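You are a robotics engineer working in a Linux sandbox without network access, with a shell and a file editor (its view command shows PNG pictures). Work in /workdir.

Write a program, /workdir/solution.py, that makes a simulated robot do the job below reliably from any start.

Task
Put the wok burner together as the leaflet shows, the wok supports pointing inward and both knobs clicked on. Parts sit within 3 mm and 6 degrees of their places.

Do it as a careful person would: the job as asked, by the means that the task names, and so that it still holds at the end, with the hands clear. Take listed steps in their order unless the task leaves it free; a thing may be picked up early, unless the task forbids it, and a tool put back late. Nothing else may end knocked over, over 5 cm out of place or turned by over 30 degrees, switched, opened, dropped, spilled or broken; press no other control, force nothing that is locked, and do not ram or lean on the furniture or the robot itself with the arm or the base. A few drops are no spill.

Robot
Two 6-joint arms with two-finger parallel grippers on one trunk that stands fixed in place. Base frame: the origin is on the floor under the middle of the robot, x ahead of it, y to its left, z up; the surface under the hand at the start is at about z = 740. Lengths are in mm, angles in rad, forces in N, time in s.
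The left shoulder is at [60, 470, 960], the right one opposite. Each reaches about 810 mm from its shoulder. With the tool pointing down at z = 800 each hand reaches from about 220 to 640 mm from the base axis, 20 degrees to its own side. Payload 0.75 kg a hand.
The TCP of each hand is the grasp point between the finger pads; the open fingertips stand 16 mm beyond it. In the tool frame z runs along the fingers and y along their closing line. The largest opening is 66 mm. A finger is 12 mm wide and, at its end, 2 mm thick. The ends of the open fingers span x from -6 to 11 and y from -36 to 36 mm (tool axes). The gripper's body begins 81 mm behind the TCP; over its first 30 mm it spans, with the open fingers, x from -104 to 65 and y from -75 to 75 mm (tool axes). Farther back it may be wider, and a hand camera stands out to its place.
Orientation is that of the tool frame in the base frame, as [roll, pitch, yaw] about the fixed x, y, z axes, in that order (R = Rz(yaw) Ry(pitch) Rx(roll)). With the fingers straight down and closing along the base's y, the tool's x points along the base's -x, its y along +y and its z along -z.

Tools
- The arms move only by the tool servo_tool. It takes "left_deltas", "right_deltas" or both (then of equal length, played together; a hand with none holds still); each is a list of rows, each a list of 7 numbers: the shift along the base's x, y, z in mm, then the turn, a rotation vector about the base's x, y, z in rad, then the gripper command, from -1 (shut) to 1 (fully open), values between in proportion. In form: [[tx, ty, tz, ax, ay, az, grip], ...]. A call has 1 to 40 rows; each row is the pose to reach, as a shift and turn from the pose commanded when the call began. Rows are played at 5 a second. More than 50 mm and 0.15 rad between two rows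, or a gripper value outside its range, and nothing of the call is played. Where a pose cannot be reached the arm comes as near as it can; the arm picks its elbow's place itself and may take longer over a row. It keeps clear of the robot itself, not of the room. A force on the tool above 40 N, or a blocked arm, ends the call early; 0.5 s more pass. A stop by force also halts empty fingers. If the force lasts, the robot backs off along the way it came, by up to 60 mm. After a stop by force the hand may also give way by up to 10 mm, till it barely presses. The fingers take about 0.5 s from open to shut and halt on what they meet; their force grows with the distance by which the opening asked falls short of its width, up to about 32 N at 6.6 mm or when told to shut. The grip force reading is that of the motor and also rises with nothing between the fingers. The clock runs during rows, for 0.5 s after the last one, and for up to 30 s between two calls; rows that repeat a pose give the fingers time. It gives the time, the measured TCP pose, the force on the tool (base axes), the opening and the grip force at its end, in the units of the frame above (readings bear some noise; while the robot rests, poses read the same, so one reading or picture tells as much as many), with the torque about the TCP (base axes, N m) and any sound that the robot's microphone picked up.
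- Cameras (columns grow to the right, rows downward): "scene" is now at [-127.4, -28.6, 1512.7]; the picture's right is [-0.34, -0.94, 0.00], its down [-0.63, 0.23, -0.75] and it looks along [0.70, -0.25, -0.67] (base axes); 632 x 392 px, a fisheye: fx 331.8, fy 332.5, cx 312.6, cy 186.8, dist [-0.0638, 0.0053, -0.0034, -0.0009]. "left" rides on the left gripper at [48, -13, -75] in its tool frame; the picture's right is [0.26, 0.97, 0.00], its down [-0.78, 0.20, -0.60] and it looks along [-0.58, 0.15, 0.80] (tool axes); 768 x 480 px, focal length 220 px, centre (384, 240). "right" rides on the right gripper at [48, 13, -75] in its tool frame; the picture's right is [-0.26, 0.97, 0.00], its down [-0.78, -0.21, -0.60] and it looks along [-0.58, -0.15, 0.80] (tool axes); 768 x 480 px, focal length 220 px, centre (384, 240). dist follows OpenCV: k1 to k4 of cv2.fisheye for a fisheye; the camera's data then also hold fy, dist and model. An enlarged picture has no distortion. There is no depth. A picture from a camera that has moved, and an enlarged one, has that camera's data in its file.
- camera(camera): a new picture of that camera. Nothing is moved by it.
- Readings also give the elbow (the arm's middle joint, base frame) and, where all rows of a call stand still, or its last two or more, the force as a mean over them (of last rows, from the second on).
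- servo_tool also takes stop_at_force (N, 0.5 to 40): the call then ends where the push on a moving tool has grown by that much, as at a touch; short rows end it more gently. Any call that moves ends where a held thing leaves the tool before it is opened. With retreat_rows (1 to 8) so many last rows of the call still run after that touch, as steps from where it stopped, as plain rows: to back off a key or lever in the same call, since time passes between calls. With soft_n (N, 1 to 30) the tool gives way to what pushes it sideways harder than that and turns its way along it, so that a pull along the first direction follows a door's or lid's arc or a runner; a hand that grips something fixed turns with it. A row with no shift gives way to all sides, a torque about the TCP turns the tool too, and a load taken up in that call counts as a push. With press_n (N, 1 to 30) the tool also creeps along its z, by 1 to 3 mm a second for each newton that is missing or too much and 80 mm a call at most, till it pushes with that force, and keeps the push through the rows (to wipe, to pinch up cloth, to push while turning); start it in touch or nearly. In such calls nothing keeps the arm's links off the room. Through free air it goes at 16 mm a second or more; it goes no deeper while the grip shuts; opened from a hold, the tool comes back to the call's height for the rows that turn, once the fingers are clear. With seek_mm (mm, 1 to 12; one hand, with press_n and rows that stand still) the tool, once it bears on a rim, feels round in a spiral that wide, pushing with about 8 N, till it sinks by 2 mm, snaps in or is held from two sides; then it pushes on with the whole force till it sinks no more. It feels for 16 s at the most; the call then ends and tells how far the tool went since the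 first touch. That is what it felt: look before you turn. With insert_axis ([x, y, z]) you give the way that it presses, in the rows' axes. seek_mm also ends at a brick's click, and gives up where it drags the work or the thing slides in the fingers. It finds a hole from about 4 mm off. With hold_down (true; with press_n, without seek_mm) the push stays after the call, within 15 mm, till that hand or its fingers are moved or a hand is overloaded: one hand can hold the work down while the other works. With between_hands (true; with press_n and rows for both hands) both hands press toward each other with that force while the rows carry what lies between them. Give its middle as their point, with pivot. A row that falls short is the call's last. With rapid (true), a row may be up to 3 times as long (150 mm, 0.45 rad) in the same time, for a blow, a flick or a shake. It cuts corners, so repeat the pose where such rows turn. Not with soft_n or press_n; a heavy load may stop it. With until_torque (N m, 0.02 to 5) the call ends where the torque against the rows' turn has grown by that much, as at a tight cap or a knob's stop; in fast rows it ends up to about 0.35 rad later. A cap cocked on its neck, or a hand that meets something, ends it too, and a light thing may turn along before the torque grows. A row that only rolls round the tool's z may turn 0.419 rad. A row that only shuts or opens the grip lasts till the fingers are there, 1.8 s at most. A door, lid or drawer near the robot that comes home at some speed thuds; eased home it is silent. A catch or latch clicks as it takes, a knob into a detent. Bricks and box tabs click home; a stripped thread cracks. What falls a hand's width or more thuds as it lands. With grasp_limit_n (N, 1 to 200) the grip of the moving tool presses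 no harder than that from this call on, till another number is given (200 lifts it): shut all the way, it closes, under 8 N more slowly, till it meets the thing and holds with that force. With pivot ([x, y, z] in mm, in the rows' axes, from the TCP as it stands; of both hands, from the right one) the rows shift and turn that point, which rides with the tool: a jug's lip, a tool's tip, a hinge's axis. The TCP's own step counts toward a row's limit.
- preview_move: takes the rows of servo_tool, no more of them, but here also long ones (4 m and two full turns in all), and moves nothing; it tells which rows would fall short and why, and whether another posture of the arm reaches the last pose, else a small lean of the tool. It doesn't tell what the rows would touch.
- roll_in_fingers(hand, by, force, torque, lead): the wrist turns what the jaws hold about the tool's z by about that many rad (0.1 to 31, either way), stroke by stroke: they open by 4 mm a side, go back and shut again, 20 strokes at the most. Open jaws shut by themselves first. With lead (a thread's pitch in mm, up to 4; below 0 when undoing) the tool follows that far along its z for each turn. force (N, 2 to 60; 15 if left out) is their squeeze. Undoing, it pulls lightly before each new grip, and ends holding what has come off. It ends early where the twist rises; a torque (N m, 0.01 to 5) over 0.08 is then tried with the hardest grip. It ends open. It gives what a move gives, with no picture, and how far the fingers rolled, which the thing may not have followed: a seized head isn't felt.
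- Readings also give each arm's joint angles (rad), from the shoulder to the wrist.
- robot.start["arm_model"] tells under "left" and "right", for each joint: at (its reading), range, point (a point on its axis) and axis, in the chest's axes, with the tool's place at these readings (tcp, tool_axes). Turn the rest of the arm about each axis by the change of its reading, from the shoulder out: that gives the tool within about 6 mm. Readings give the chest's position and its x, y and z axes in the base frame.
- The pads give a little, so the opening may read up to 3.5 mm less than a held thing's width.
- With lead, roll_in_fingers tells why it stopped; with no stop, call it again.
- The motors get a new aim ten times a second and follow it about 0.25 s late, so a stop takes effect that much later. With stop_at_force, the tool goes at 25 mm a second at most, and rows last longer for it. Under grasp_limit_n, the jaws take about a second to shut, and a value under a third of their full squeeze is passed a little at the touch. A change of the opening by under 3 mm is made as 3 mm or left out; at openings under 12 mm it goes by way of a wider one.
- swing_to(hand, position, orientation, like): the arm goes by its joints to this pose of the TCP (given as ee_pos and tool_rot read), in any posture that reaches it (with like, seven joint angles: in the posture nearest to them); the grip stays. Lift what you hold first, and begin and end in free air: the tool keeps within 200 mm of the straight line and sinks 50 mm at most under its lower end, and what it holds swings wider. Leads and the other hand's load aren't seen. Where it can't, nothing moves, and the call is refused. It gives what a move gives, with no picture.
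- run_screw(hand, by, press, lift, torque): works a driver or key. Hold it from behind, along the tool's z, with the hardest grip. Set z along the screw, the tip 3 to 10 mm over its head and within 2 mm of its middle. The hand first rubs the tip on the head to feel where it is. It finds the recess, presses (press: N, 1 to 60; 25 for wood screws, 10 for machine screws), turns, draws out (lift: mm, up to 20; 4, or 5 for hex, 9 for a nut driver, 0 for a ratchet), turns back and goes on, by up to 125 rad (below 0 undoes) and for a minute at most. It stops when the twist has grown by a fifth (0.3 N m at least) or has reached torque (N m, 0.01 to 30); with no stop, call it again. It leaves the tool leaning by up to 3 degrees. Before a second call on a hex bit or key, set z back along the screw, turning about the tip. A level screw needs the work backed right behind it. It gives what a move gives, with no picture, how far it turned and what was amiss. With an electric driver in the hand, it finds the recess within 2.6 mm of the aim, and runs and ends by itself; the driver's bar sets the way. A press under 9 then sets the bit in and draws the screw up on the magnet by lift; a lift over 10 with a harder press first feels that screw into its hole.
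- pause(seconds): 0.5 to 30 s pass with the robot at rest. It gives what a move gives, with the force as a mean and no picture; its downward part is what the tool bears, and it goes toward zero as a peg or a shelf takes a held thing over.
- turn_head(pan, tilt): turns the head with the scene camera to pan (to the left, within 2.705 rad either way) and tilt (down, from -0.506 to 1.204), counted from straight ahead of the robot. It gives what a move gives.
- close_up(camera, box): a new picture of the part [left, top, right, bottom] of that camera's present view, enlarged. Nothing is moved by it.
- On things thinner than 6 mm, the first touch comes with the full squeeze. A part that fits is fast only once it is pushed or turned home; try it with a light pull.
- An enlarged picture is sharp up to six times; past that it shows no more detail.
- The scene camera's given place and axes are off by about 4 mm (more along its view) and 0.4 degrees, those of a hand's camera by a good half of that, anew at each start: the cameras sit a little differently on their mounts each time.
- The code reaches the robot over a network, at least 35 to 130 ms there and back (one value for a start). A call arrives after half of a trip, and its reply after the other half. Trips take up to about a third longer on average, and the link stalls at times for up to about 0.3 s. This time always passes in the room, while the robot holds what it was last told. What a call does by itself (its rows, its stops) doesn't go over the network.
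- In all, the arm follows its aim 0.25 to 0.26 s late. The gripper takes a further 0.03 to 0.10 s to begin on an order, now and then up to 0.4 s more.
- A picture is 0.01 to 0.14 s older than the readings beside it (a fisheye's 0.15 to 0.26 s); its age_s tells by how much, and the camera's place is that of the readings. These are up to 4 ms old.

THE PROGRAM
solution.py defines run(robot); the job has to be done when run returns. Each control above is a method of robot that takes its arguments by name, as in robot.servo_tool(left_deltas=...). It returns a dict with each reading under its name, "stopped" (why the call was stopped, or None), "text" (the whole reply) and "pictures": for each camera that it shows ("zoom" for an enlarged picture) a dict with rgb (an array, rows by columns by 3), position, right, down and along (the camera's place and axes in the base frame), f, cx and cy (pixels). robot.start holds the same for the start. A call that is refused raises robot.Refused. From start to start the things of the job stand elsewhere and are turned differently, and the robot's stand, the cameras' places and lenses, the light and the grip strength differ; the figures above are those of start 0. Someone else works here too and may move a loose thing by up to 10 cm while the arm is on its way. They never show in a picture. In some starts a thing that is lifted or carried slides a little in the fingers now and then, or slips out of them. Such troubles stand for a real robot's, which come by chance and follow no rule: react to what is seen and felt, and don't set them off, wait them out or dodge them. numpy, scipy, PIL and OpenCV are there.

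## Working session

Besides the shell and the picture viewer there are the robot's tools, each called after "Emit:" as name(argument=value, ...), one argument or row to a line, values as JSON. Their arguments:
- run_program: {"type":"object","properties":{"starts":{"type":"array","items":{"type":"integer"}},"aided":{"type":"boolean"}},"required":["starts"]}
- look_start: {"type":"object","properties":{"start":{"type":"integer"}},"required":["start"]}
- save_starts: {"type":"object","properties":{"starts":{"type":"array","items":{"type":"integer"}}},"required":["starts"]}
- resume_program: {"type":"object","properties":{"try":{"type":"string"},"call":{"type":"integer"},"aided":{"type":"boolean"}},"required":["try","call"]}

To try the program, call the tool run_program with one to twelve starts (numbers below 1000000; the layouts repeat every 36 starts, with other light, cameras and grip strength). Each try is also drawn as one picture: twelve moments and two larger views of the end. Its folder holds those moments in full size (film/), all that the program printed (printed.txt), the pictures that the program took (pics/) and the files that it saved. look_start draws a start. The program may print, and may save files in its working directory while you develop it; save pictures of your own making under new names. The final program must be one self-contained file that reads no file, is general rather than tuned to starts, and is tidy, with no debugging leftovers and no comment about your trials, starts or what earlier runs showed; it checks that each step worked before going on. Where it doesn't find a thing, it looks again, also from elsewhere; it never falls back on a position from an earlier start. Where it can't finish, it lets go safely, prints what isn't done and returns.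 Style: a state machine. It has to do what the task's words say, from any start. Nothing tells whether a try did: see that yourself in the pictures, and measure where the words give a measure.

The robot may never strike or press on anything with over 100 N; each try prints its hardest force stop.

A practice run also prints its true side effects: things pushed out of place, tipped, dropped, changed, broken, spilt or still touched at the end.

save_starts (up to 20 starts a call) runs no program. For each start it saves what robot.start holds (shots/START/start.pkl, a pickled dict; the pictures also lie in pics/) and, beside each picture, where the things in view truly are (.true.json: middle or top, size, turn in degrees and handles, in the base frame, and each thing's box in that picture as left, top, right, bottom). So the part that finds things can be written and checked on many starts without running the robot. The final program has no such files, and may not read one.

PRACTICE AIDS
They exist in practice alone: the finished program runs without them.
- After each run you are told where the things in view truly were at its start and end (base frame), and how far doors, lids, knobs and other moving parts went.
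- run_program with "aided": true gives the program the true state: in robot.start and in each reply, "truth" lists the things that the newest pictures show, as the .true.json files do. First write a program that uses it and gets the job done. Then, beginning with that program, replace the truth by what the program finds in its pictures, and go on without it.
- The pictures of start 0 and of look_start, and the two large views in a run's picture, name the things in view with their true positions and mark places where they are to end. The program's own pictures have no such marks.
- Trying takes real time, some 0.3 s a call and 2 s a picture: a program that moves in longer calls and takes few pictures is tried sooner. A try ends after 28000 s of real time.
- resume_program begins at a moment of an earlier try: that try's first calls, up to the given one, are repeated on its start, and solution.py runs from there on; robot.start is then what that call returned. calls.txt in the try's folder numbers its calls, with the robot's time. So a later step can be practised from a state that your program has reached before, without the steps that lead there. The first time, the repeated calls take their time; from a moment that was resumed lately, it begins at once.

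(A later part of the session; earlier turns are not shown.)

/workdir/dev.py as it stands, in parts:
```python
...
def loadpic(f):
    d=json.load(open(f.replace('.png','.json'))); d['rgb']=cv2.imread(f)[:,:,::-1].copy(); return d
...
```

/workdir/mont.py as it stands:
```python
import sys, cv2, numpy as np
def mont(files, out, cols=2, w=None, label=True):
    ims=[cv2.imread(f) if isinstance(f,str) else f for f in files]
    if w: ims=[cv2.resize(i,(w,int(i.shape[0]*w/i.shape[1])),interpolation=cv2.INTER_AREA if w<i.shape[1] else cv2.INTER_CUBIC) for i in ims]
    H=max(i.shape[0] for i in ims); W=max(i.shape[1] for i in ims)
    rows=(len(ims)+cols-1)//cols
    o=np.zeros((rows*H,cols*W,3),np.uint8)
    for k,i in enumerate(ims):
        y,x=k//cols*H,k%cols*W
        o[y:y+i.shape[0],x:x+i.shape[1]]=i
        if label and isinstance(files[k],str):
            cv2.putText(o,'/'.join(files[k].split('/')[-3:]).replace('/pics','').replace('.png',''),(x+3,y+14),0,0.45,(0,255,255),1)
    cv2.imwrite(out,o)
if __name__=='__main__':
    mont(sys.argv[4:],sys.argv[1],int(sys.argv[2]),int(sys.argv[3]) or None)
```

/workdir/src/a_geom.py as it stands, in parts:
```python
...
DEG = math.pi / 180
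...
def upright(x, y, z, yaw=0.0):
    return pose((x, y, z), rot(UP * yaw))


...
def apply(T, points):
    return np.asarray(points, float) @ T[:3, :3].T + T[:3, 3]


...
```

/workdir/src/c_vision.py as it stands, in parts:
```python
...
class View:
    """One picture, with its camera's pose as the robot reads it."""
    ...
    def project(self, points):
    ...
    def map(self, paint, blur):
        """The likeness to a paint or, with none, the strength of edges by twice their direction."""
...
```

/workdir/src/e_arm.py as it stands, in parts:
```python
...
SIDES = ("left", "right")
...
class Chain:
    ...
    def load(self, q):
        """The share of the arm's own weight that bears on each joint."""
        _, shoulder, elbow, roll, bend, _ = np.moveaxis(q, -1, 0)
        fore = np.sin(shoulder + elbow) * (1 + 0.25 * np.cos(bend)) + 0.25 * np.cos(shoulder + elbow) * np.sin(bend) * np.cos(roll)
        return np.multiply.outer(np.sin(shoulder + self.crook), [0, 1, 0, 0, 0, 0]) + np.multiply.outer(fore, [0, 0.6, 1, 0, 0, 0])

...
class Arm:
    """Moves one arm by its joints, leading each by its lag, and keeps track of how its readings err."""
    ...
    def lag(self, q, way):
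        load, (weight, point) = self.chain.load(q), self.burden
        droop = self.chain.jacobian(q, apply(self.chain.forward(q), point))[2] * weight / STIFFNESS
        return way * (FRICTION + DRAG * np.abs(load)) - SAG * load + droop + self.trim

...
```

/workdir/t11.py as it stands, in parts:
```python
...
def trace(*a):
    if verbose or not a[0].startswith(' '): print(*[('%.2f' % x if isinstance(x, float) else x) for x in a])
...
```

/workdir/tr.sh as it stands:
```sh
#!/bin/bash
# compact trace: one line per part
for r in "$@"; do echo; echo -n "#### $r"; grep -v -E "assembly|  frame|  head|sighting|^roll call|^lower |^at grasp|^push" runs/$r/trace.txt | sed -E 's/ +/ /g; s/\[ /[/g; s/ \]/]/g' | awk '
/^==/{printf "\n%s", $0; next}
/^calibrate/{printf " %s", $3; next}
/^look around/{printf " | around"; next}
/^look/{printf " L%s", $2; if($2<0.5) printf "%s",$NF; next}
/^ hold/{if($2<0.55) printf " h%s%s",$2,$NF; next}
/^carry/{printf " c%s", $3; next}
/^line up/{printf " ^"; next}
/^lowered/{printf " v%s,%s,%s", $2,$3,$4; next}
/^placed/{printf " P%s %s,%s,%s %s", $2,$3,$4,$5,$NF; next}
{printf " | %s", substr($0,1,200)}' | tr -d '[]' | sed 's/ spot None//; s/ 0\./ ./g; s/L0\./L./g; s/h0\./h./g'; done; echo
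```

```bash
cd /workdir; ./tr.sh 020_start13 020_start16 | cut -c1-1500; ./tr.sh 020_start17 | tail -5 | cut -c1-1500
```

```text
#### 020_start13 | frame .74 557. -100.7 -0.14 | leaflet .50 258.7 37. -5.90 #1 .84 .81 .92 .89
== drip pan right 645.5 -327.7 seat 0 lean 23.16 cost .09 L.86 L.89 c0.05 ^ ^ ^ v0.8,-0.8,0.4 P0.89 .8,-0.4,0.3 #17
== burner head right 483.6 116.1 seat 0 lean 45.00 cost 17.67 | recognise .88 .88 . . 1. .18 L.88 L.91 | !! stops so far: 1, the hardest at 40 N stopped in row 6 (right hand): the force on the tool passed its limit at 40 N (the readings are from after the stop); the commanded pose is now the measured one | BLOCKED grip stopped in row 6 (right hand): the force on the tool passed its limit at 40 N (the readings are from after the stop); the commanded pose is now the measured one c0.55 | !! stops so far: 2, the hardest at 40 N stopped in row 5 (right hand): the force on the tool passed its limit at 40 N (the readings are from after the stop); the commanded pose is now the measured one | BLOCKED carry stopped in row 5 (right hand): the force on the tool passed its limit at 40 N (the readings are from after the stop); the commanded pose is now the measured one c0.55 | !! stops so far: 3, the hardest at 40 N stopped in row 6 (right hand): the force on the tool passed its limit at 40 N (the readings are from after the stop); the commanded pose is now the measured one | BLOCKED carry stopped in row 6 (right hand): the force on the tool passed its limit at 40 N (the readings are from after the stop); the commanded pose is now the measured one c0.55 | !! stops so far: 4, the hardest at 40 N stopped in row 4 (right hand): the force on the tool passed its limit at 40 N (the readings are from after the stop); the commanded pose is now the measured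 one | BLOCKED carry stopped in row 4 (rig
#### 020_start16 | frame .89 502.9 -89.5 .01 | leaflet .74 262.3 24.7 4.22 #1 .84 .82 .91 .90
== drip pan right 563.9 -314.6 seat 0 lean 23.16 cost .13 L.87 L.87 h.15#11 c0.05 h.19#13 ^ ^ ^ ^ v-0.3,-0.7,0.2 P0.90 -0.5,-0.4,0.3 #18
== burner head left 392.7 156.3 seat 0 lean 45.00 cost 6.68 | recognise .80 .80 . . 1. .05 L.81 L.86 | DROP OUT gap 31.00 | LOST |  searched .00 .00 | around | !! heard: thud, thud, thud stopped in row 4 (left hand): the held thing left the tool; the commanded pose is now the measured one | BLOCKED look_around stopped in row 4 (left hand): the held thing left the tool; the commanded pose is now the measured one | around | around | around | around |  searched .03 .04 | around | around | around | around | NO PLAN burner head | around | around | around | around | around | around | around | around | NO PLAN burner head | around | around | around | around |  searched .05 .14 | around | around | around | around | NO PLAN burner head | around | around | around | around | around | around | around | around
== wok support left 658.1 283. seat 1 lean 20.00 cost 1.13 | recognise 1.00 1.00 . . 1. .29 L1.00 L1.00 c0.09 ^ ^ v-0.7,0.,-0. P0.86 -0.5,-0.,-0.2 #116
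== wok support left 461.1 322.5 seat None spot 309.9 65.4 lean 5.00 cost 4.11 | recognise .99 .99 . . 1. .31 L.99 L1.00 | set down .6 .5 -2.1
== wok support right 309.9 65.4 seat 2 lean 10.00 cost 1.05 | recognise .96 .96 . . 1. .78 L.96 L.94 c0.12 ^ ^ v-0.7,0.1,0.2 P0.80 -0.7,0.,0.1 #128
== red knob left 286.8 229.2 seat 0 lean 20.00 cost 1.85 | recognise .85 .85 . . 1. .00 L.83 L.77 c0.70 ^ ^ v0.1,1.1,3.1 P0.90 .4,0.9,1.3 #136 | !! heard: snap
== black knob left 268.7 318.2 seat 0 lean 35.00 cost 3.31 | recognise .76 .76 . . 1. .00 L.76 L.67 h.51#139 c0.64 ^ ^ v0.6,0.5,2.2 P0.66 .5,0.4,-0.1 #144 | !! left hand out of reach, approached as far as the arm can: row 3 (row 3: the arm would meet the robot's body; short by 5.0 mm and .017 rad) | BLOCKED press out of reach |  searched .05 .23 | around | around |  searched .00 .00 | around | around | around |  searched .45 .46 | around |  searched .00 .00 | around | around | NO PLAN black knob | around | around |  searched .00 .00 | around | around | around |  searched .44 .44 | around |  searched .00 .00 | around | around | NO PLAN black knob | around | around |  searched .00 .00 | around | around | around |  searched .40 .41 | around |  searched .00 .00 | around | around | NO PLAN black knob | around | around |  searched .00 .00 | around | around | around |  searched .44 .45 | around |  searched .00 .00 | around | around
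```

View /workdir/runs/020_start13/film.png

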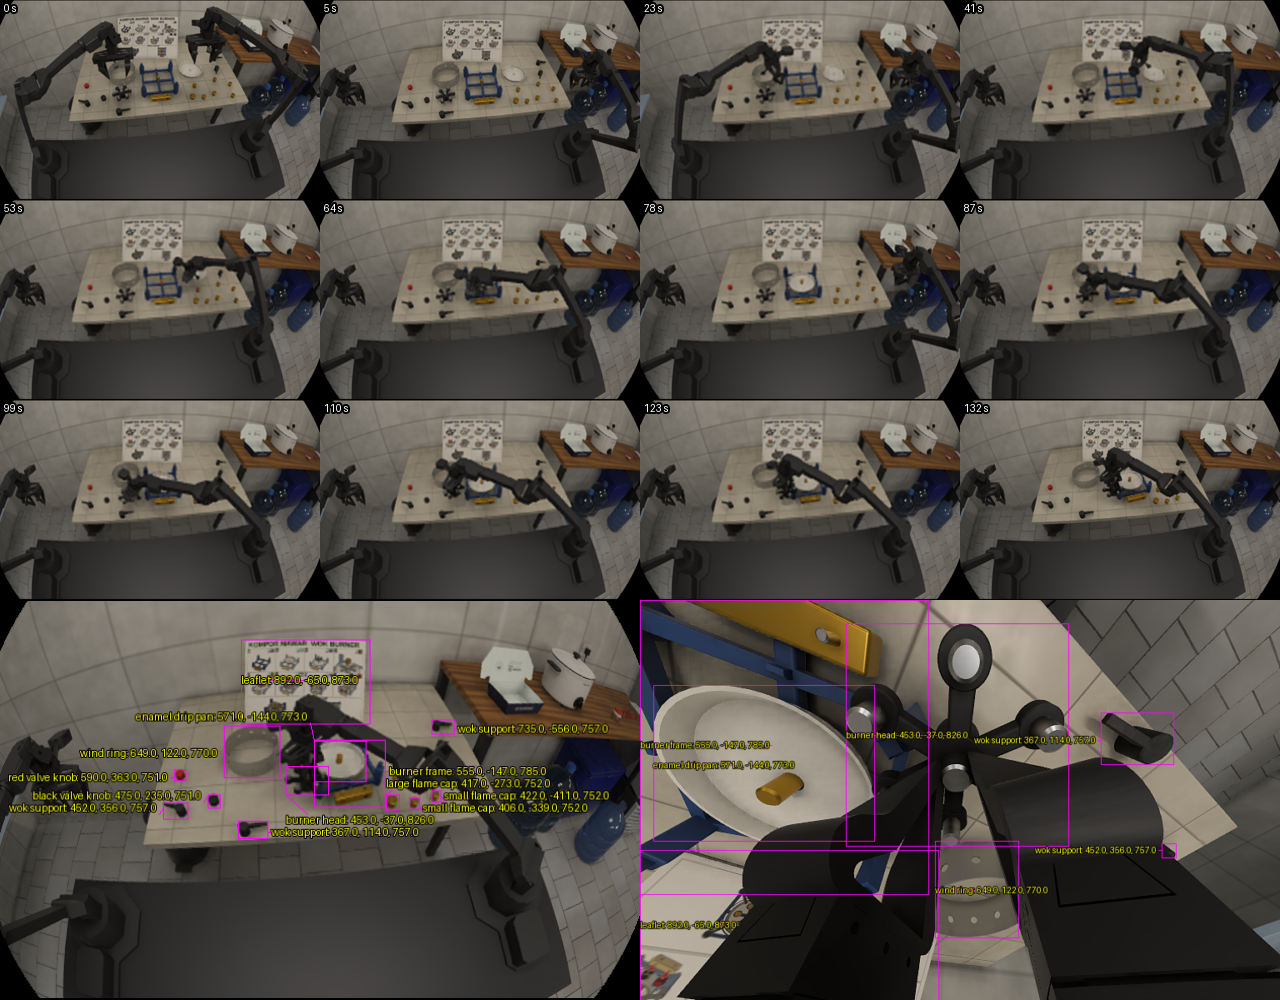

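```bash
cd /workdir && ls runs/020_start13/pics | head -12 && python3 - <<'E'
from dev import *
import re
ims=[]
for st in (0,9,11,13,16,17):
    run=f'runs/020_start{st}'
    l=open(run+'/trace.txt').readline(); x,y,yaw=map(float,re.findall(r'-?\d+\.?\d*',l)[1:4])
    fs=sorted(glob.glob(run+'/pics/*zoom.png'))
    p=loadpic(fs[4]); v=View(p,(1,1,1)); F=upright(x,y,740,yaw*DEG); im=p['rgb'][:,:,::-1].copy()
    for yy in range(-400,401,20):
        for xx,c in ((-222,(0,255,0)),(-202,(0,0,255))):
            q=v.project(apply(F,(xx,yy,0))); cv2.circle(im,(int(q[0]),int(q[1])),1,c,-1)
    ims.append(im[im.shape[0]//2:])
    print(st,im.shape)
cv2.imwrite('v/edge.png',np.vstack([np.hstack(ims[:3]),np.hstack(ims[3:])]))
E
```

```text
000_left.json
000_left.png
000_right.json
000_right.png
000_scene.json
000_scene.png
005_scene.json
005_scene.png
006_zoom.json
006_zoom.png
007_zoom.json
007_zoom.png
0 (632, 632, 3)
9 (632, 632, 3)
11 (632, 632, 3)
13 (632, 632, 3)
16 (632, 632, 3)
17 (632, 632, 3)
```

View /workdir/v/edge.png

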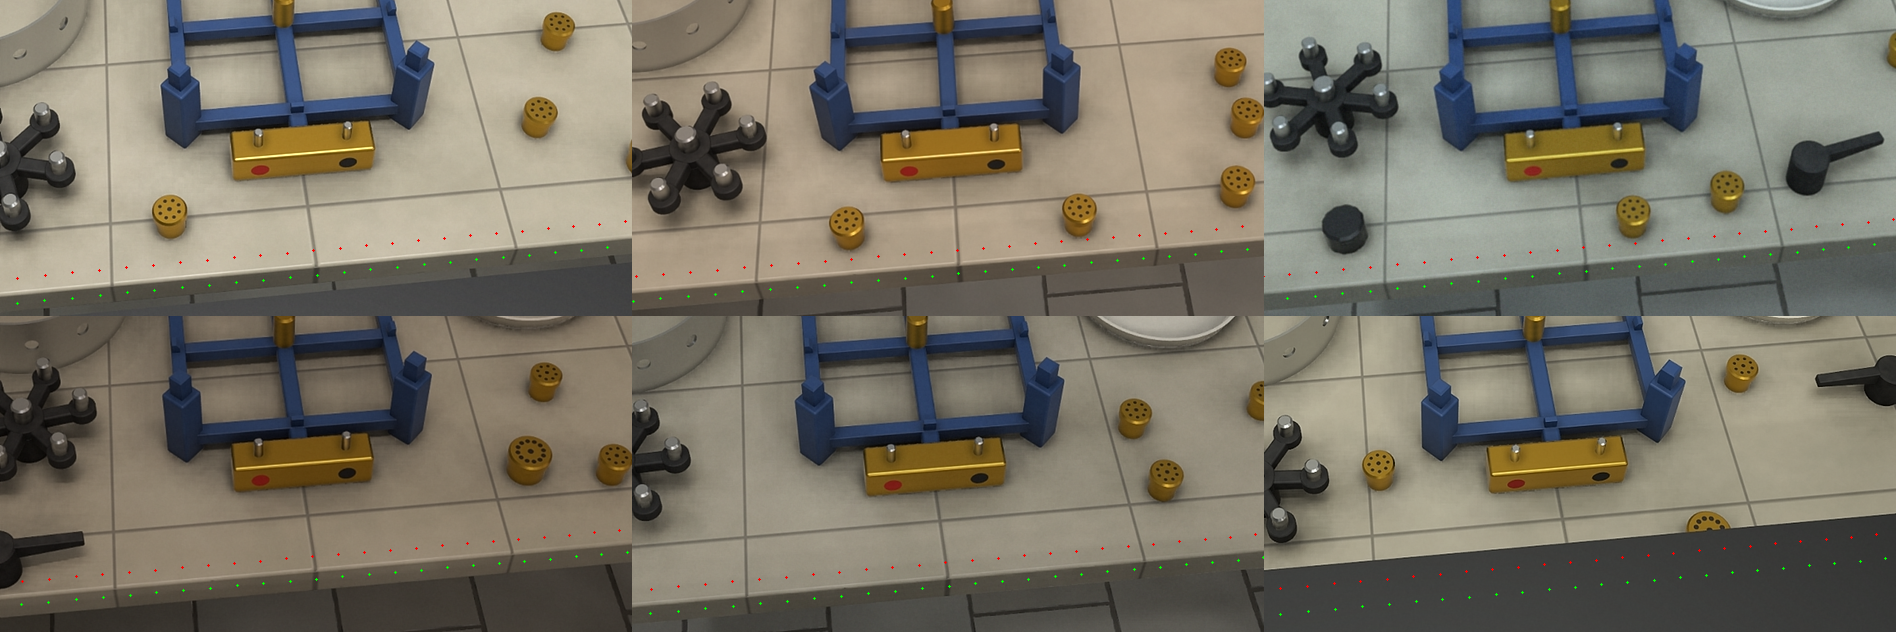

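```bash
cd /workdir && sed -i 's/^\/^carry\/{/\/^recognise\/{next}\n\/^carry\/{/' tr.sh && cat > odd.sh <<'E'
#!/bin/bash
# only the lines with something unusual
./tr.sh "$@" | awk '/^####/{print substr($0,1,110); next} {n=gsub(/\^/,"^"); if (n>4 || /DROP|LOST|BLOCK|ASIDE|NOT SEATED|NO PLAN|GIVE|route room| h\.[0-4]| L\.[0-5]|P0\.[0-4]|centre|thud/ || $0 ~ /cost ([5-9]|[1-9][0-9])\./) print substr($0,1,'${W:-420}')}' | sed -E 's/ \|  searched [.0-9]+ [.0-9]+//g; s/( \| around)+/ | around+/g; s/ \(the readings are from after the stop\)//g; s/; the commanded pose is now the measured one//g'
E
chmod +x odd.sh; ./odd.sh 020_start{0,6,7,9,11,17}
```

```text
#### 020_start0 | frame .75 460. -92.5 .10 | leaflet .54 279.8 17.6 -6.35 #1 .83 .90 .83 .81
== burner head left 337.4 138. seat 0 lean 40.00 cost 5.37 L.87 L.84 c0.16 ^ ^ ^ v0.8,-0.,0.9 P0.96 .7,-0.,0.4 #25
== small cap right 432.4 -545.9 seat 1 lean .00 cost .18 L.77 L.78 c0.04 h.45#67 ^ h.51#68 ^ v-0.1,0.5,0.6 P0.69 .,0.1,0.3 #70
== small cap right 308.1 -438.7 seat 2 lean 10.00 cost 1.01 L.75 L.76 c0.50 h.44#83 ^ h.42#84 ^ v-0.3,0.1,0.5 P0.73 .4,-0.,0.2 #86
== wind ring left 522.7 163.9 seat 0 lean 35.00 cost 2.16 L.52 L.55 c0.06 ^ ^ ^ ^ ^ v-0.6,1.6,0.5 | centre -1.5 1.1 .7 | centre -0.8 .8 .7 P0.85 -1.,0.7,0.2 #99
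== wok support right 727.9 -408.1 seat 3 lean 50.00 cost 6.33 L.96 L.97 c0.68 ^ ^ v0.3,1.,17.1 ^ ^ ^ ^ v0.2,0.9,17. ^ v-0.6,0.,-0.3 P0.88 -0.9,0.6,-0.2 #131
== wok support left 692.6 256. seat None spot 319.7 117.3 lean 30.00 cost 6.87 L.91 L.89 | set down -1.6 -1.4 -0.9
#### 020_start6 | frame .93 452. -99.4 -0.26 | leaflet .47 228.2 -71.6 1.87 #1 .84 .86 .89 .86
== burner head right 320.2 93.1 seat 0 lean 30.00 cost 5.12 L.89 L.90 c0.33 ^ ^ v0.7,0.7,0.5 P0.95 .6,0.6,0.4 #24
== small cap right 299.8 -431.5 seat 5 lean 5.00 cost .51 L.81 L.77 c0.03 h.45#74 ^ h.50#75 ^ v0.3,0.1,0.3 | true up -1.85 -1.89 | true up -1.89 -1.74 | true up -1.74 -1.21 P0.69 .1,0.4,0.3 #80
== small cap right 617.4 -148.2 seat 4 lean 20.00 cost 3.56 L.87 L.83 c0.03 | !! stopped in row 11 (right hand): the held thing left the tool | BLOCKED carry stopped in row 11 (right hand): the held thing left the tool | DROP OUT gap .00 | LOST
== small cap right 443. -423.7 seat None spot 521.5 -419.8 lean 55.00 cost 8.26 L.71 L.66 | !! stopped in row 4 (right hand): the held thing left the tool | BLOCKED set_down stopped in row 4 (right hand): the held thing left the tool | DROP OUT gap .00 | LOST
== small cap right 435.2 -420.2 seat None spot 420.8 -414.3 lean 50.00 cost 10.23 L.93 L.80 | set down -2.1 .5 2.4
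== small cap right 415.7 -414.2 seat 4 lean .00 cost .63 L.81 L.80 c0.50 h.48#101 ^ h.46#102 ^ h.51#103 v-0.2,-0.1,0.4 P0.70 -0.3,-0.1,0.3 #104
== wind ring left 553.9 113.8 seat 0 lean 35.00 cost 2.41 L.80 L.82 c0.04 ^ ^ v0.9,-1.6,0.4 | centre .9 -0.9 .9 | centre .9 -1.1 .7 | centre .6 -0.9 .7 P0.84 .1,-0.3,0.4 #115
== wok support right 704.9 -530.5 seat 2 lean 30.00 cost 1.99 L.98 L.98 c0.48 ^ ^ v-2.,-1.4,17. ^ ^ ^ v-0.4,-0.3,0.4 P0.84 -0.4,-0.3,-0.3 #135
== wok support left 626.1 307.2 seat 1 lean 10.00 cost .90 L.97 L.97 c0.00 ^ ^ v-0.8,-0.2,17.5 ^ ^ ^ v0.3,0.1,13.3 ^ ^ v0.2,-0.4,-0.1 P0.69 .2,-0.2,-0.4 #150
== wok support left 294.9 311.9 seat None spot 313.1 111.3 lean 5.00 cost 5.04 L.95 L.95 | set down .2 .4 .6
== red knob left 427.9 126.9 seat 0 lean 10.00 cost .49 L.86 L.86 c0.46 ^ ^ v-0.6,-0.7,13.1 ^ ^ v0.8,-0.4,13. ^ ^ v-1.2,0.6,5.3 P0.85 -1.1,0.6,1.3 #176 | !! heard: snap
#### 020_start7 | frame .91 458.6 -101. -0.03 | leaflet .68 224.2 18.3 -5.68 #1 .81 .83 .92 .86
== burner head left 334.8 184.5 seat 0 lean 40.00 cost 5.72 L.82 L.82 c0.50 ^ ^ v0.5,-0.8,0.6 P0.92 -0.1,-0.7,0.3 #25
== large cap right 766.2 -352.1 seat 0 lean 50.00 cost 5.90 L.95 L.90 c0.66 ^ ^ v0.3,0.6,1. P0.88 .4,-0.1,-0. #33
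== small cap right 409. -484.7 seat 0 lean 15.00 cost .71 L.88 L.87 c0.50 ^ ^ ^ ^ ^ v0.4,-0.5,0.3 | true up 2.39 2.51 | true up 2.51 2.36 | true up 2.36 2.17 P0.84 .2,0.2,-0. #55
== small cap right 290.4 -384.5 seat 2 lean 10.00 cost .52 L.81 L.75 c0.01 h.38#87 ^ h.37#88 ^ v-0.2,-0.4,0.7 P0.75 .5,-0.3,-0. #90
== wok support left 678.7 208.3 seat None spot 353.7 109.1 lean 35.00 cost 7.10 L.97 L.98 h.47#127 | set down .3 -2. .6
== wok support right 353.7 109.1 seat 0 lean 35.00 cost 1.93 L.94 L.94 c0.03 ^ ^ v1.6,0.5,16.6 ^ ^ v1.5,-0.3,18.3 ^ ^ v-0.9,-0.4,9.2 P0.86 .8,-0.1,-0.5 #141
== black knob left 376.8 396.1 seat 0 lean 30.00 cost 2.15 L.62 L.54 c0.16 ^ ^ ^ ^ ^ h.45#159 v0.7,1.3,0.7 P0.54 .7,0.5,-0.5 #160 | !! heard: snap
#### 020_start9 | frame .77 503.8 1.6 -0.46 | leaflet .66 239.2 79.7 -3.00 #1 .87 .86 .94 .89
== burner head left 393.1 203.7 seat 0 lean 30.00 cost 3.66 L.00#17 | LOST
== wind ring left 591.3 263. seat 0 lean 15.00 cost .25 L.84 L.85 c0.13 ^ ^ v1.7,-1.4,-1.5 | centre .6 -0.9 1.3 P0.92 1.3,-0.5,-0.3 #95
== wok support left 395.9 329.1 seat 0 lean 45.00 cost 5.37 L.71 L.78 c0.97 ^ ^ ^ v-0.4,-1.9,17.3 ^ ^ ^ v-0.6,-0.4,0.5 P0.83 -0.3,-0.2,0.7 #124
== wok support right 495. -418.3 seat 3 lean 40.00 cost 5.44 L.98 L.99 c1.59 ^ ^ v-0.8,1.2,0.1 P0.94 -0.2,1.1,-1.2 #132
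== red knob left 414.1 485.7 seat 0 lean .00 cost .15 L.83 L.84 c0.02 ^ ^ ^ ^ v1.4,0.1,12.4 ^ ^ v-3.2,-2.6,11. ^ ^ v2.9,-0.6,10.5 ^ ^ ^ v2.,
== black knob left 500.2 403.9 seat 0 lean 10.00 cost .24 L.70 L.69 c0.16 h.52#160 ^ h.46#161 ^ h.50#162 v0.8,-0.2,12. h.47#163 ^ h.45#164 v2.4,-3.,14.6 h.44#165 ^ h.47#166 ^ h.43#167 ^ h.45#168 ^ h.46#169 v1.4,-1.4,13.5 h.48#170 ^ h.45#171 ^ h.44#172 v3.,-2.9,14.8 h.48#173 ^ h.44#174 ^ h.46#175 v0.1,-1.4,13.7 h.45#176 ^ h.47#177 ^ h.45#178 v5.7,-4.6,14.9 ^ h.49#180 ^ h.51#181 v-0.4,1.2,2.9 P0.47 -0.3,0.7,0.4 #182 | 
#### 020_start11 | frame .89 501.1 -46.1 .07 | leaflet .72 236.4 2.1 -9.56 #1 .87 .90 .85 .84
== small cap right 454.2 -333.9 seat 3 lean 10.00 cost .20 L.00#69 | LOST
== wind ring left 694.8 337.9 seat 0 lean 30.00 cost 1.44 L.53 L.55 c0.02 ^ ^ v2.5,-0.3,0.8 | centre .7 .8 .5 P0.83 -0.,1.6,0.7 #97
== wok support right 350. -540.4 seat 2 lean 5.00 cost 1.25 L.99 L.99 c0.03 | !! stopped in row 6 (right hand): the held thing left the tool | BLOCKED carry stopped in row 6 (right hand): the held thing left the tool | DROP OUT gap .00 | LOST
== wok support right 376.6 -468.1 seat None spot 432.1 -393.2 lean 75.00 cost 9.65 L.86 L.89 | set down -0.3 . 1.7
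== wok support right 431.4 -393.9 seat 2 lean 5.00 cost 1.52 L1.00 L1.00 c0.12 ^ ^ h.53#123 v-0.3,-0.1,-0.2 P0.75 -0.3,-0.1,-0.4 #124 | NOT SEATED L.87 L.87 c0.12 ^ ^ ^ ^ v-0.8,0.3,-0.2 P0.85 -0.7,0.2,-0.4 #134
== wok support left 451.8 410.3 seat 0 lean 50.00 cost 7.42 L.88 L.96 c1.80 ^ ^ ^ v-0.6,0.2,-0.3 P0.89 -0.5,0.4,0.3 #151
#### 020_start17 | frame .89 414.6 -144.7 -0.13 | leaflet .70 208.6 93.6 -1.45 #1 .83 .87 .89 .87
== small cap right 363.1 -615.9 seat 2 lean 5.00 cost .31 L.76 L.76 c0.41 h.50#71 ^ h.44#72 ^ v0.2,0.2,1. | true up -1.52 .71 P0.70 .1,0.2,0.2 #75
== black knob left 268.7 318.2 seat 0 lean 35.00 cost 3.31 L.76 L.67 h.51#139 c0.64 ^ ^ v0.6,0.5,2.2 P0.66 .5,0.4,-0.1 #144 | !! left hand out of reach, approached as far as the arm can: row 3 (row 3: the arm would meet the robot's body; short by 5.0 mm and .017 rad) | BLOCKED press out of reach | around+ |  search
```

```bash
cd /workdir && ls runs/020_start16/v | sed -n 9,22p | tr '\n' ' '; python3 mont.py v/m.png 3 600 runs/020_start16/v/01[0134]_*.jpg runs/020_start16/v/019_*.jpg runs/020_start16/v/020_*.jpg; grep -E "hold|line up|at grasp" runs/020_start16/trace.txt | head -14
```

```text
009_look.jpg 010_look.jpg 011_hold.jpg 012_wide.jpg 013_hold.jpg 014_hold.jpg 015_hold.jpg 016_hold.jpg 017_hold.jpg 018_placed.jpg 019_look.jpg 020_look.jpg 021_survey.jpg 022_survey.jpg at grasp [-0.1  0.3  0.5]
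  hold 0.15 gap 1.90 [-0.7  0.6  0.5] [-0.8  0.3 -0. ] #11
  hold 0.19 gap 1.90 [-1.   0.5  0.5] [-1.2  0.4 -0.2] #13
line up [ 4.9 -1.1 51.9] tilt 0.18 turn 0.00
  hold 0.88 gap 1.60 [ 1.1 -3.5 -7.7] [ 2.5 -2.3 -1.3] #14
line up [ 4.  -3.6 32.6] tilt 3.45 turn 0.00
  hold 0.85 gap 1.90 [-0.8  0.6 -4.4] [ 2.7  1.9 -0.2] #15
line up [-1.2 -0.  32.2] tilt 3.45 turn 0.00
  hold 0.88 gap 1.90 [-0.1  0.1 -0.4] [0.2 0.2 0. ] #16
line up [-0.7 -0.4 34.8] tilt 0.49 turn 0.00
  hold 0.91 gap 1.90 [0.4 0.1 0.2] [ 0.1 -0.5  0.1] #17
at grasp [ 0.4 -1.4  0.6]
```

View /workdir/v/m.png

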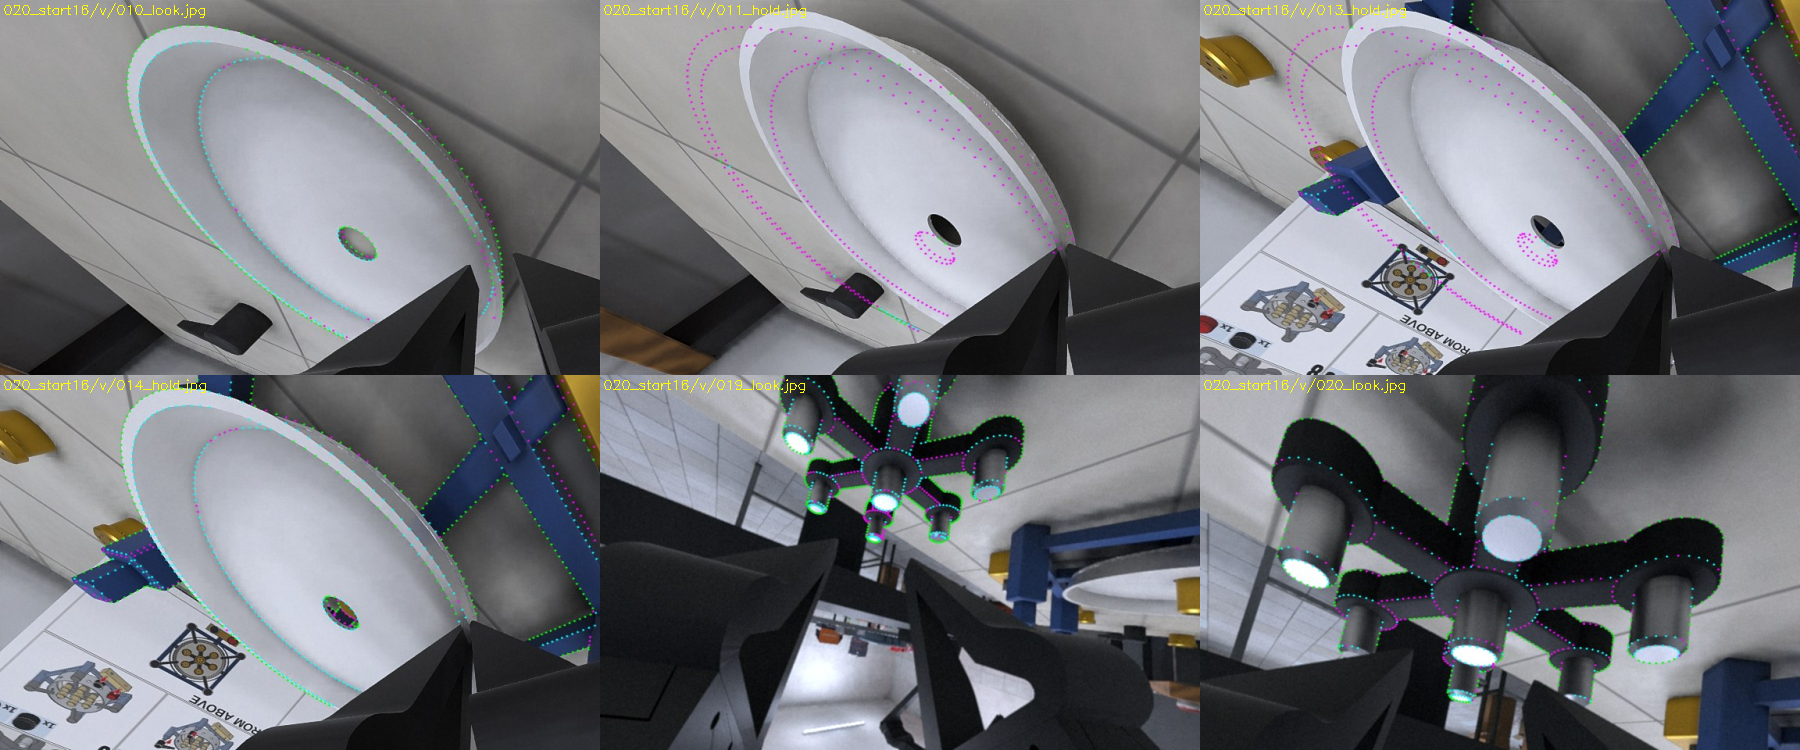

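```bash
cd /workdir && awk '/^== red knob/,/^XX/' runs/020_start9/trace.txt | grep -E "^(==|line up|lower|placed|at grasp|carry|set|PUT|  hold)" | sed -E 's/ +/ /g; s/ turn 0.00//; s/gap [0-9.]+//' | cut -c1-70 | head -100 | paste - - | column -t -s$'\t'
```

```text
bash: column: command not found
```

```bash
cd /workdir && awk '/^== red knob/,/^XX/' runs/020_start9/trace.txt | grep -E "^(==|line up|lower|placed|at grasp|carry|set|PUT|  hold)" | sed -E 's/ +/ /g; s/ turn 0.00//; s/gap [0-9.]+//; s/\[ /[/g; s/ \]/]/g; s/line up/^/; s/hold/h/' | cut -c1-70 | head -64 | tr '\n' ';' | sed 's/;lowered/\nLOWERED/g'
```

```text
== red knob left [414.1 485.7] seat 0 spot None lean 0.00 cost 0.15;at grasp [0.6 0.4 -1.3]; h 0.69  [0.7 0.7 0.8] [0.5 0.3 -0.] #135;carry cost 0.02; h 0.65  [-0.3 -0. 0.7] [0.2 0. 0.] #137;^ [-0.4 -3.4 33.9] tilt 0.56; h 0.64  [0.9 -0. 1.4] [-0.1 0. -0.] #138;^ [0.2 1.9 15.6] tilt 0.22; h 0.67  [-1. 0.1 -1.1] [0.2 0. 0.] #139;^ [-2. -0.4 16.6] tilt 0.20; h 0.64  [-0. -0. -0.] [-0.1 -0. 0.] #140;^ [0.6 0.6 19.2] tilt 0.12;lower 7 [1.3 -0.2 13.4];lower 6.41 [1.6 -0.1 12.9]; h 0.67  [-0.4 -0. 0.2] [0.7 -0.3 0.] #141
LOWERED [1.4 0.1 12.4] tilt 1.06; h 0.68  [-0. 0.1 0.3] [0.4 0.1 0.] #142;^ [2.1 -1.6 19.9] tilt 1.33; h 0.67  [0.5 -0.9 0.3] [0.1 -0.4 0.] #143;^ [-0.7 0.3 16.1] tilt 0.28;lower 7 [0.8 -0.1 12.3];lower 5.26 [1.3 -0.3 12.1]; h 0.68  [-0.7 0.9 -0.4] [0.2 0.9 -0.] #144
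LOWERED [-3.2 -2.6 11.] tilt 0.78; h 0.67  [-0.2 0. -0.1] [-0.3 1.1 -0.] #145;^ [-1.7 -2.6 19.8] tilt 1.64; h 0.67  [-0.1 -0.1 0.2] [-0. 0.7 0.] #146;^ [1.2 -0.2 17.4] tilt 0.51;lower 7 [2. -0.5 11.1];lower 4.09 [2.2 -0.7 11.1];lower 4.09 [2.5 -0.7 10.9]; h 0.62  [-0.1 0.1 -0.] [0.1 1.1 -0.] #147
LOWERED [2.9 -0.6 10.5] tilt 0.43; h 0.63  [-0.1 0. -0.] [-0.3 1.2 -0.] #148;^ [3.3 -2.1 20.] tilt 1.61; h 0.63  [-0.1 0. -0.] [0. 0.9 -0.] #149;^ [4.5 3.4 21.6] tilt 1.18; h 0.64  [-0.1 -0. 0.1] [-0.7 0.3 -0.] #150;^ [0.6 -0.3 18.3] tilt 1.10;lower 7 [1.9 -0.6 14.3];lower 7 [1.9 -0.6 14.2]; h 0.65  [-0.1 0. -0.1] [0.5 1.1 -0.] #151
LOWERED [2. -0.1 14.1] tilt 0.95; h 0.63  [-0.1 0. -0.] [0.2 0.7 -0.] #152;^ [4.8 1.6 20.2] tilt 1.32; h 0.64  [-0.1 -0. 0.] [0. 0.4 -0.] #153;^ [0.4 -0.2 17.7] tilt 0.45;lower 7 [-0.3 0.3 8.5];lower 2.00 [-0.1 0.5 6.8];lower 2.00 [0. 0.4 6.7]; h 0.65  [0. 0. -0.1] [-0.1 0.1 -0.] #154
LOWERED [-0.2 0.2 6.8] tilt 0.38;placed 0.83 [-0.9 0.5 1.5] [-0.2 0.4 -0.] #155;== black knob left [500.2 403.9] seat 0 spot None lean 10.00 cost 0.24;at grasp [0.5 0.7 -1.2]; h 0.64  [0.1 0.8 0.2] [-0.1 -0.2 0.] #158;carry cost 0.16; h 0.52  [-0.1 -0.1 0.] [0.1 -0.1 -0.] #160;^ [-2.7 -2.4 33.8] tilt 0.42; h 0.46  [-0.1 -0. 0.1] [-0.4 0.1 0.] #161;^ [0.1 0.8 17.6] tilt 0.26;lower 7 [0.1 -0.4 12.4];lower 5.39 [0.2 -0.4 12.2]; h 0.50  [-0. -0.2 0.] [-0.5 0.2 -0.] #162;
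```

```bash
cd /workdir && cat > an12.py <<'E'
from dev import *
np.set_printoptions(precision=1, suppress=True, linewidth=200)
s=pickle.load(open('shots/0/start.pkl','rb'))
class R: start=s
arms={k:Arm(R,k) for k in SIDES}
D=[]
for run in sys.argv[1:]:
    for m in pickle.load(open(f'runs/{run}/log.pkl','rb'))['moves']:
        by=m['by']
        if not ('line_up' in by or 'descend' in by or 'travel' in by or 'park' in by or 'let_go' in by): continue
        a=arms[m['side']]; a.burden=m['burden']; a.trim=np.zeros(6)
        res=(m['cmd']-m['end'])-a.lag(m['end'],m['way'])   # actual lag beyond the model
        D.append(dict(run=run,side=m['side'],res=res,way=m['way'],moved=m['end']-m['start'],load=a.chain.load(m['end']),by=by,w=m['burden'][0],short=m['aim']-m['end'],q=m['end']))
if __name__=='__main__':
  for run in sys.argv[1:]:
    for side in SIDES:
        d=[x for x in D if x['run']==run and x['side']==side]
        if len(d)<20: continue
        out=''
        for j in range(6):
            for w in (-1,1):
                r=np.array([x['res'][j] for x in d if x['way'][j]==w and x['moved'][j]*w>0.002])*1e3
                out+=' %5.1f(%3.1f)'%(np.median(r),1.48*np.median(abs(r-np.median(r))))
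            out+=' |'
        print(run[4:].ljust(7),side[0],out)
E
python3 an12.py 020_start{0,6,7,9,11,17}
```

```text
start0  l    1.2(1.5)  -0.6(2.0) |  -4.1(3.3)  -0.2(3.3) |   0.9(4.1)   1.4(5.6) |   0.2(3.0)   0.1(4.5) |  -0.4(5.0)  -0.8(5.5) |  -0.5(4.6)  -1.0(4.4) |
start0  r    1.0(2.1)  -0.8(1.4) |  -2.3(4.7)   0.6(2.6) |  -1.8(5.4)  -0.4(2.3) |   1.9(3.5)   0.1(4.6) |   0.7(3.1)   0.1(4.3) |   0.2(4.9)  -1.2(5.4) |
start6  l   -0.8(2.1)  -0.7(2.1) |  -2.9(3.3)   0.2(2.8) |   0.6(4.1)   0.7(6.3) |   0.1(5.8)   0.2(4.0) |  -0.4(4.4)  -1.2(4.3) |  -1.6(7.2)  -0.1(5.2) |
start6  r    0.4(2.4)  -1.3(1.9) |  -4.0(3.0)  -0.0(2.5) |   1.4(4.1)  -0.8(4.0) |   0.4(2.8)   0.2(4.2) |  -0.0(3.7)  -0.8(3.0) |  -0.1(5.0)  -1.5(5.0) |
start7  l    0.6(1.5)  -0.5(1.2) |  -1.3(3.3)   0.4(2.9) |   2.2(5.0)  -1.0(2.9) |  -1.2(2.9)  -0.8(4.3) |   2.2(4.9)  -2.6(5.4) |  -0.5(1.4)  -0.0(3.4) |
start7  r    1.1(2.2)  -0.6(1.6) |  -2.5(3.0)  -0.7(2.9) |   2.0(3.4)  -0.3(4.5) |   1.2(3.2)  -2.0(2.9) |  -0.8(4.7)  -1.8(4.5) |   1.6(4.5)  -1.0(3.8) |
start9  l    0.6(1.6)  -1.8(2.0) |  -2.5(1.8)  -0.5(2.4) |   1.3(2.7)   0.2(3.7) |   0.2(3.9)  -0.1(3.5) |  -0.5(3.7)  -2.4(2.9) |  -0.6(4.9)  -0.7(4.4) |
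start9  r    0.4(2.1)  -0.7(1.9) |  -5.9(3.8)   0.7(2.1) |   0.0(4.5)   0.2(4.3) |  -0.7(4.2)   0.1(3.8) |   2.7(3.9)  -2.1(4.5) |   1.2(4.6)   0.4(4.9) |
start11 l    0.7(1.1)   0.6(1.7) |  -2.1(4.5)  -1.1(1.5) |   1.8(4.0)   0.8(3.1) |  -1.6(3.3)   0.0(4.2) |  -1.0(4.5)   0.4(3.1) |  -0.9(3.6)   1.5(4.0) |
start11 r    0.9(2.0)  -1.5(1.4) |  -2.1(3.3)  -0.2(1.7) |  -1.0(3.8)   0.4(2.5) |  -0.0(3.2)   1.1(2.9) |   0.8(3.6)  -0.9(3.4) |  -1.6(4.1)  -0.4(3.4) |
start17 l    0.2(2.4)   1.0(4.2) |  -4.4(5.8)  -0.2(2.6) |   0.1(4.7)   1.7(2.6) |   0.2(3.6)  -2.0(2.1) |   1.4(2.5)  -2.1(4.3) |   0.4(4.9)   0.1(6.4) |
start17 r    0.4(3.8)  -0.8(1.7) |  -4.1(2.7)  -0.3(2.9) |   1.1(4.5)   0.0(3.1) |   2.1(3.1)  -1.1(2.7) |   1.0(3.4)  -1.7(2.5) |   0.0(4.6)  -2.0(4.6) |
```

```bash
cd /workdir && cat > an13.py <<'E'
exec(open('an12.py').read().split("if __name__")[0])
for j in range(6):
    out=''
    for same in (1,-1):
      for lo,hi in ((0.001,0.005),(0.005,0.012),(0.012,0.03),(0.03,0.08)):
        P=[(a['res'][j],b['res'][j]) for a,b in zip(D,D[1:]) if a['run']==b['run'] and a['side']==b['side'] and np.allclose(a['q'],b['q']-b['moved'],atol=2e-3) and a['w']==b['w']
           and a['way'][j]*b['way'][j]==same and a['moved'][j]*a['way'][j]>0.001 and lo<b['moved'][j]*b['way'][j]<hi]
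        P=np.array(P)*1e3
        if len(P)<12: out+='        -        '; continue
        P=P[(abs(P)<15).all(1)]
        g=np.polyfit(P[:,0],P[:,1],1)[0]
        out+=' %3d %5.2f %3.1f>%3.1f'%(len(P),g,P[:,1].std(),(P[:,1]-g*P[:,0]).std())
      out+=' ||'
    print(j,out)
E
python3 an13.py 020_start{0,6,7,9,11,17} 018_start3 019_start2
```

```text
0   28  0.51 2.0>1.8        -                -                -         ||  49 -0.11 1.2>1.2  14  0.23 2.1>2.0        -                -         ||
1   24  0.52 1.3>1.0  54  0.58 2.1>1.4  17  0.55 3.5>3.0  39  0.11 2.3>2.3 ||        -                -                -                -         ||
2   18  0.63 2.3>1.6  13 -0.12 4.2>4.1        -                -         ||  26  0.31 1.9>1.6  34 -0.01 4.1>4.1  21  0.24 5.2>5.0        -         ||
3   33  0.68 4.0>2.9  21  0.37 4.2>3.8  18  0.36 4.5>4.2  17  0.60 4.7>3.8 ||  15  0.18 1.8>1.6  20 -0.31 3.5>3.2        -                -         ||
4   24  0.68 2.6>1.4  35  0.72 3.5>2.4        -          40  0.27 4.1>4.0 ||        -                -                -          20  0.19 3.8>3.7 ||
5   24  0.96 4.7>3.1  31  0.29 5.0>4.7  13 -0.22 5.6>5.4  20  0.16 5.0>4.9 ||  18  0.34 2.7>2.0  14 -0.23 3.7>3.4        -                -         ||
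```

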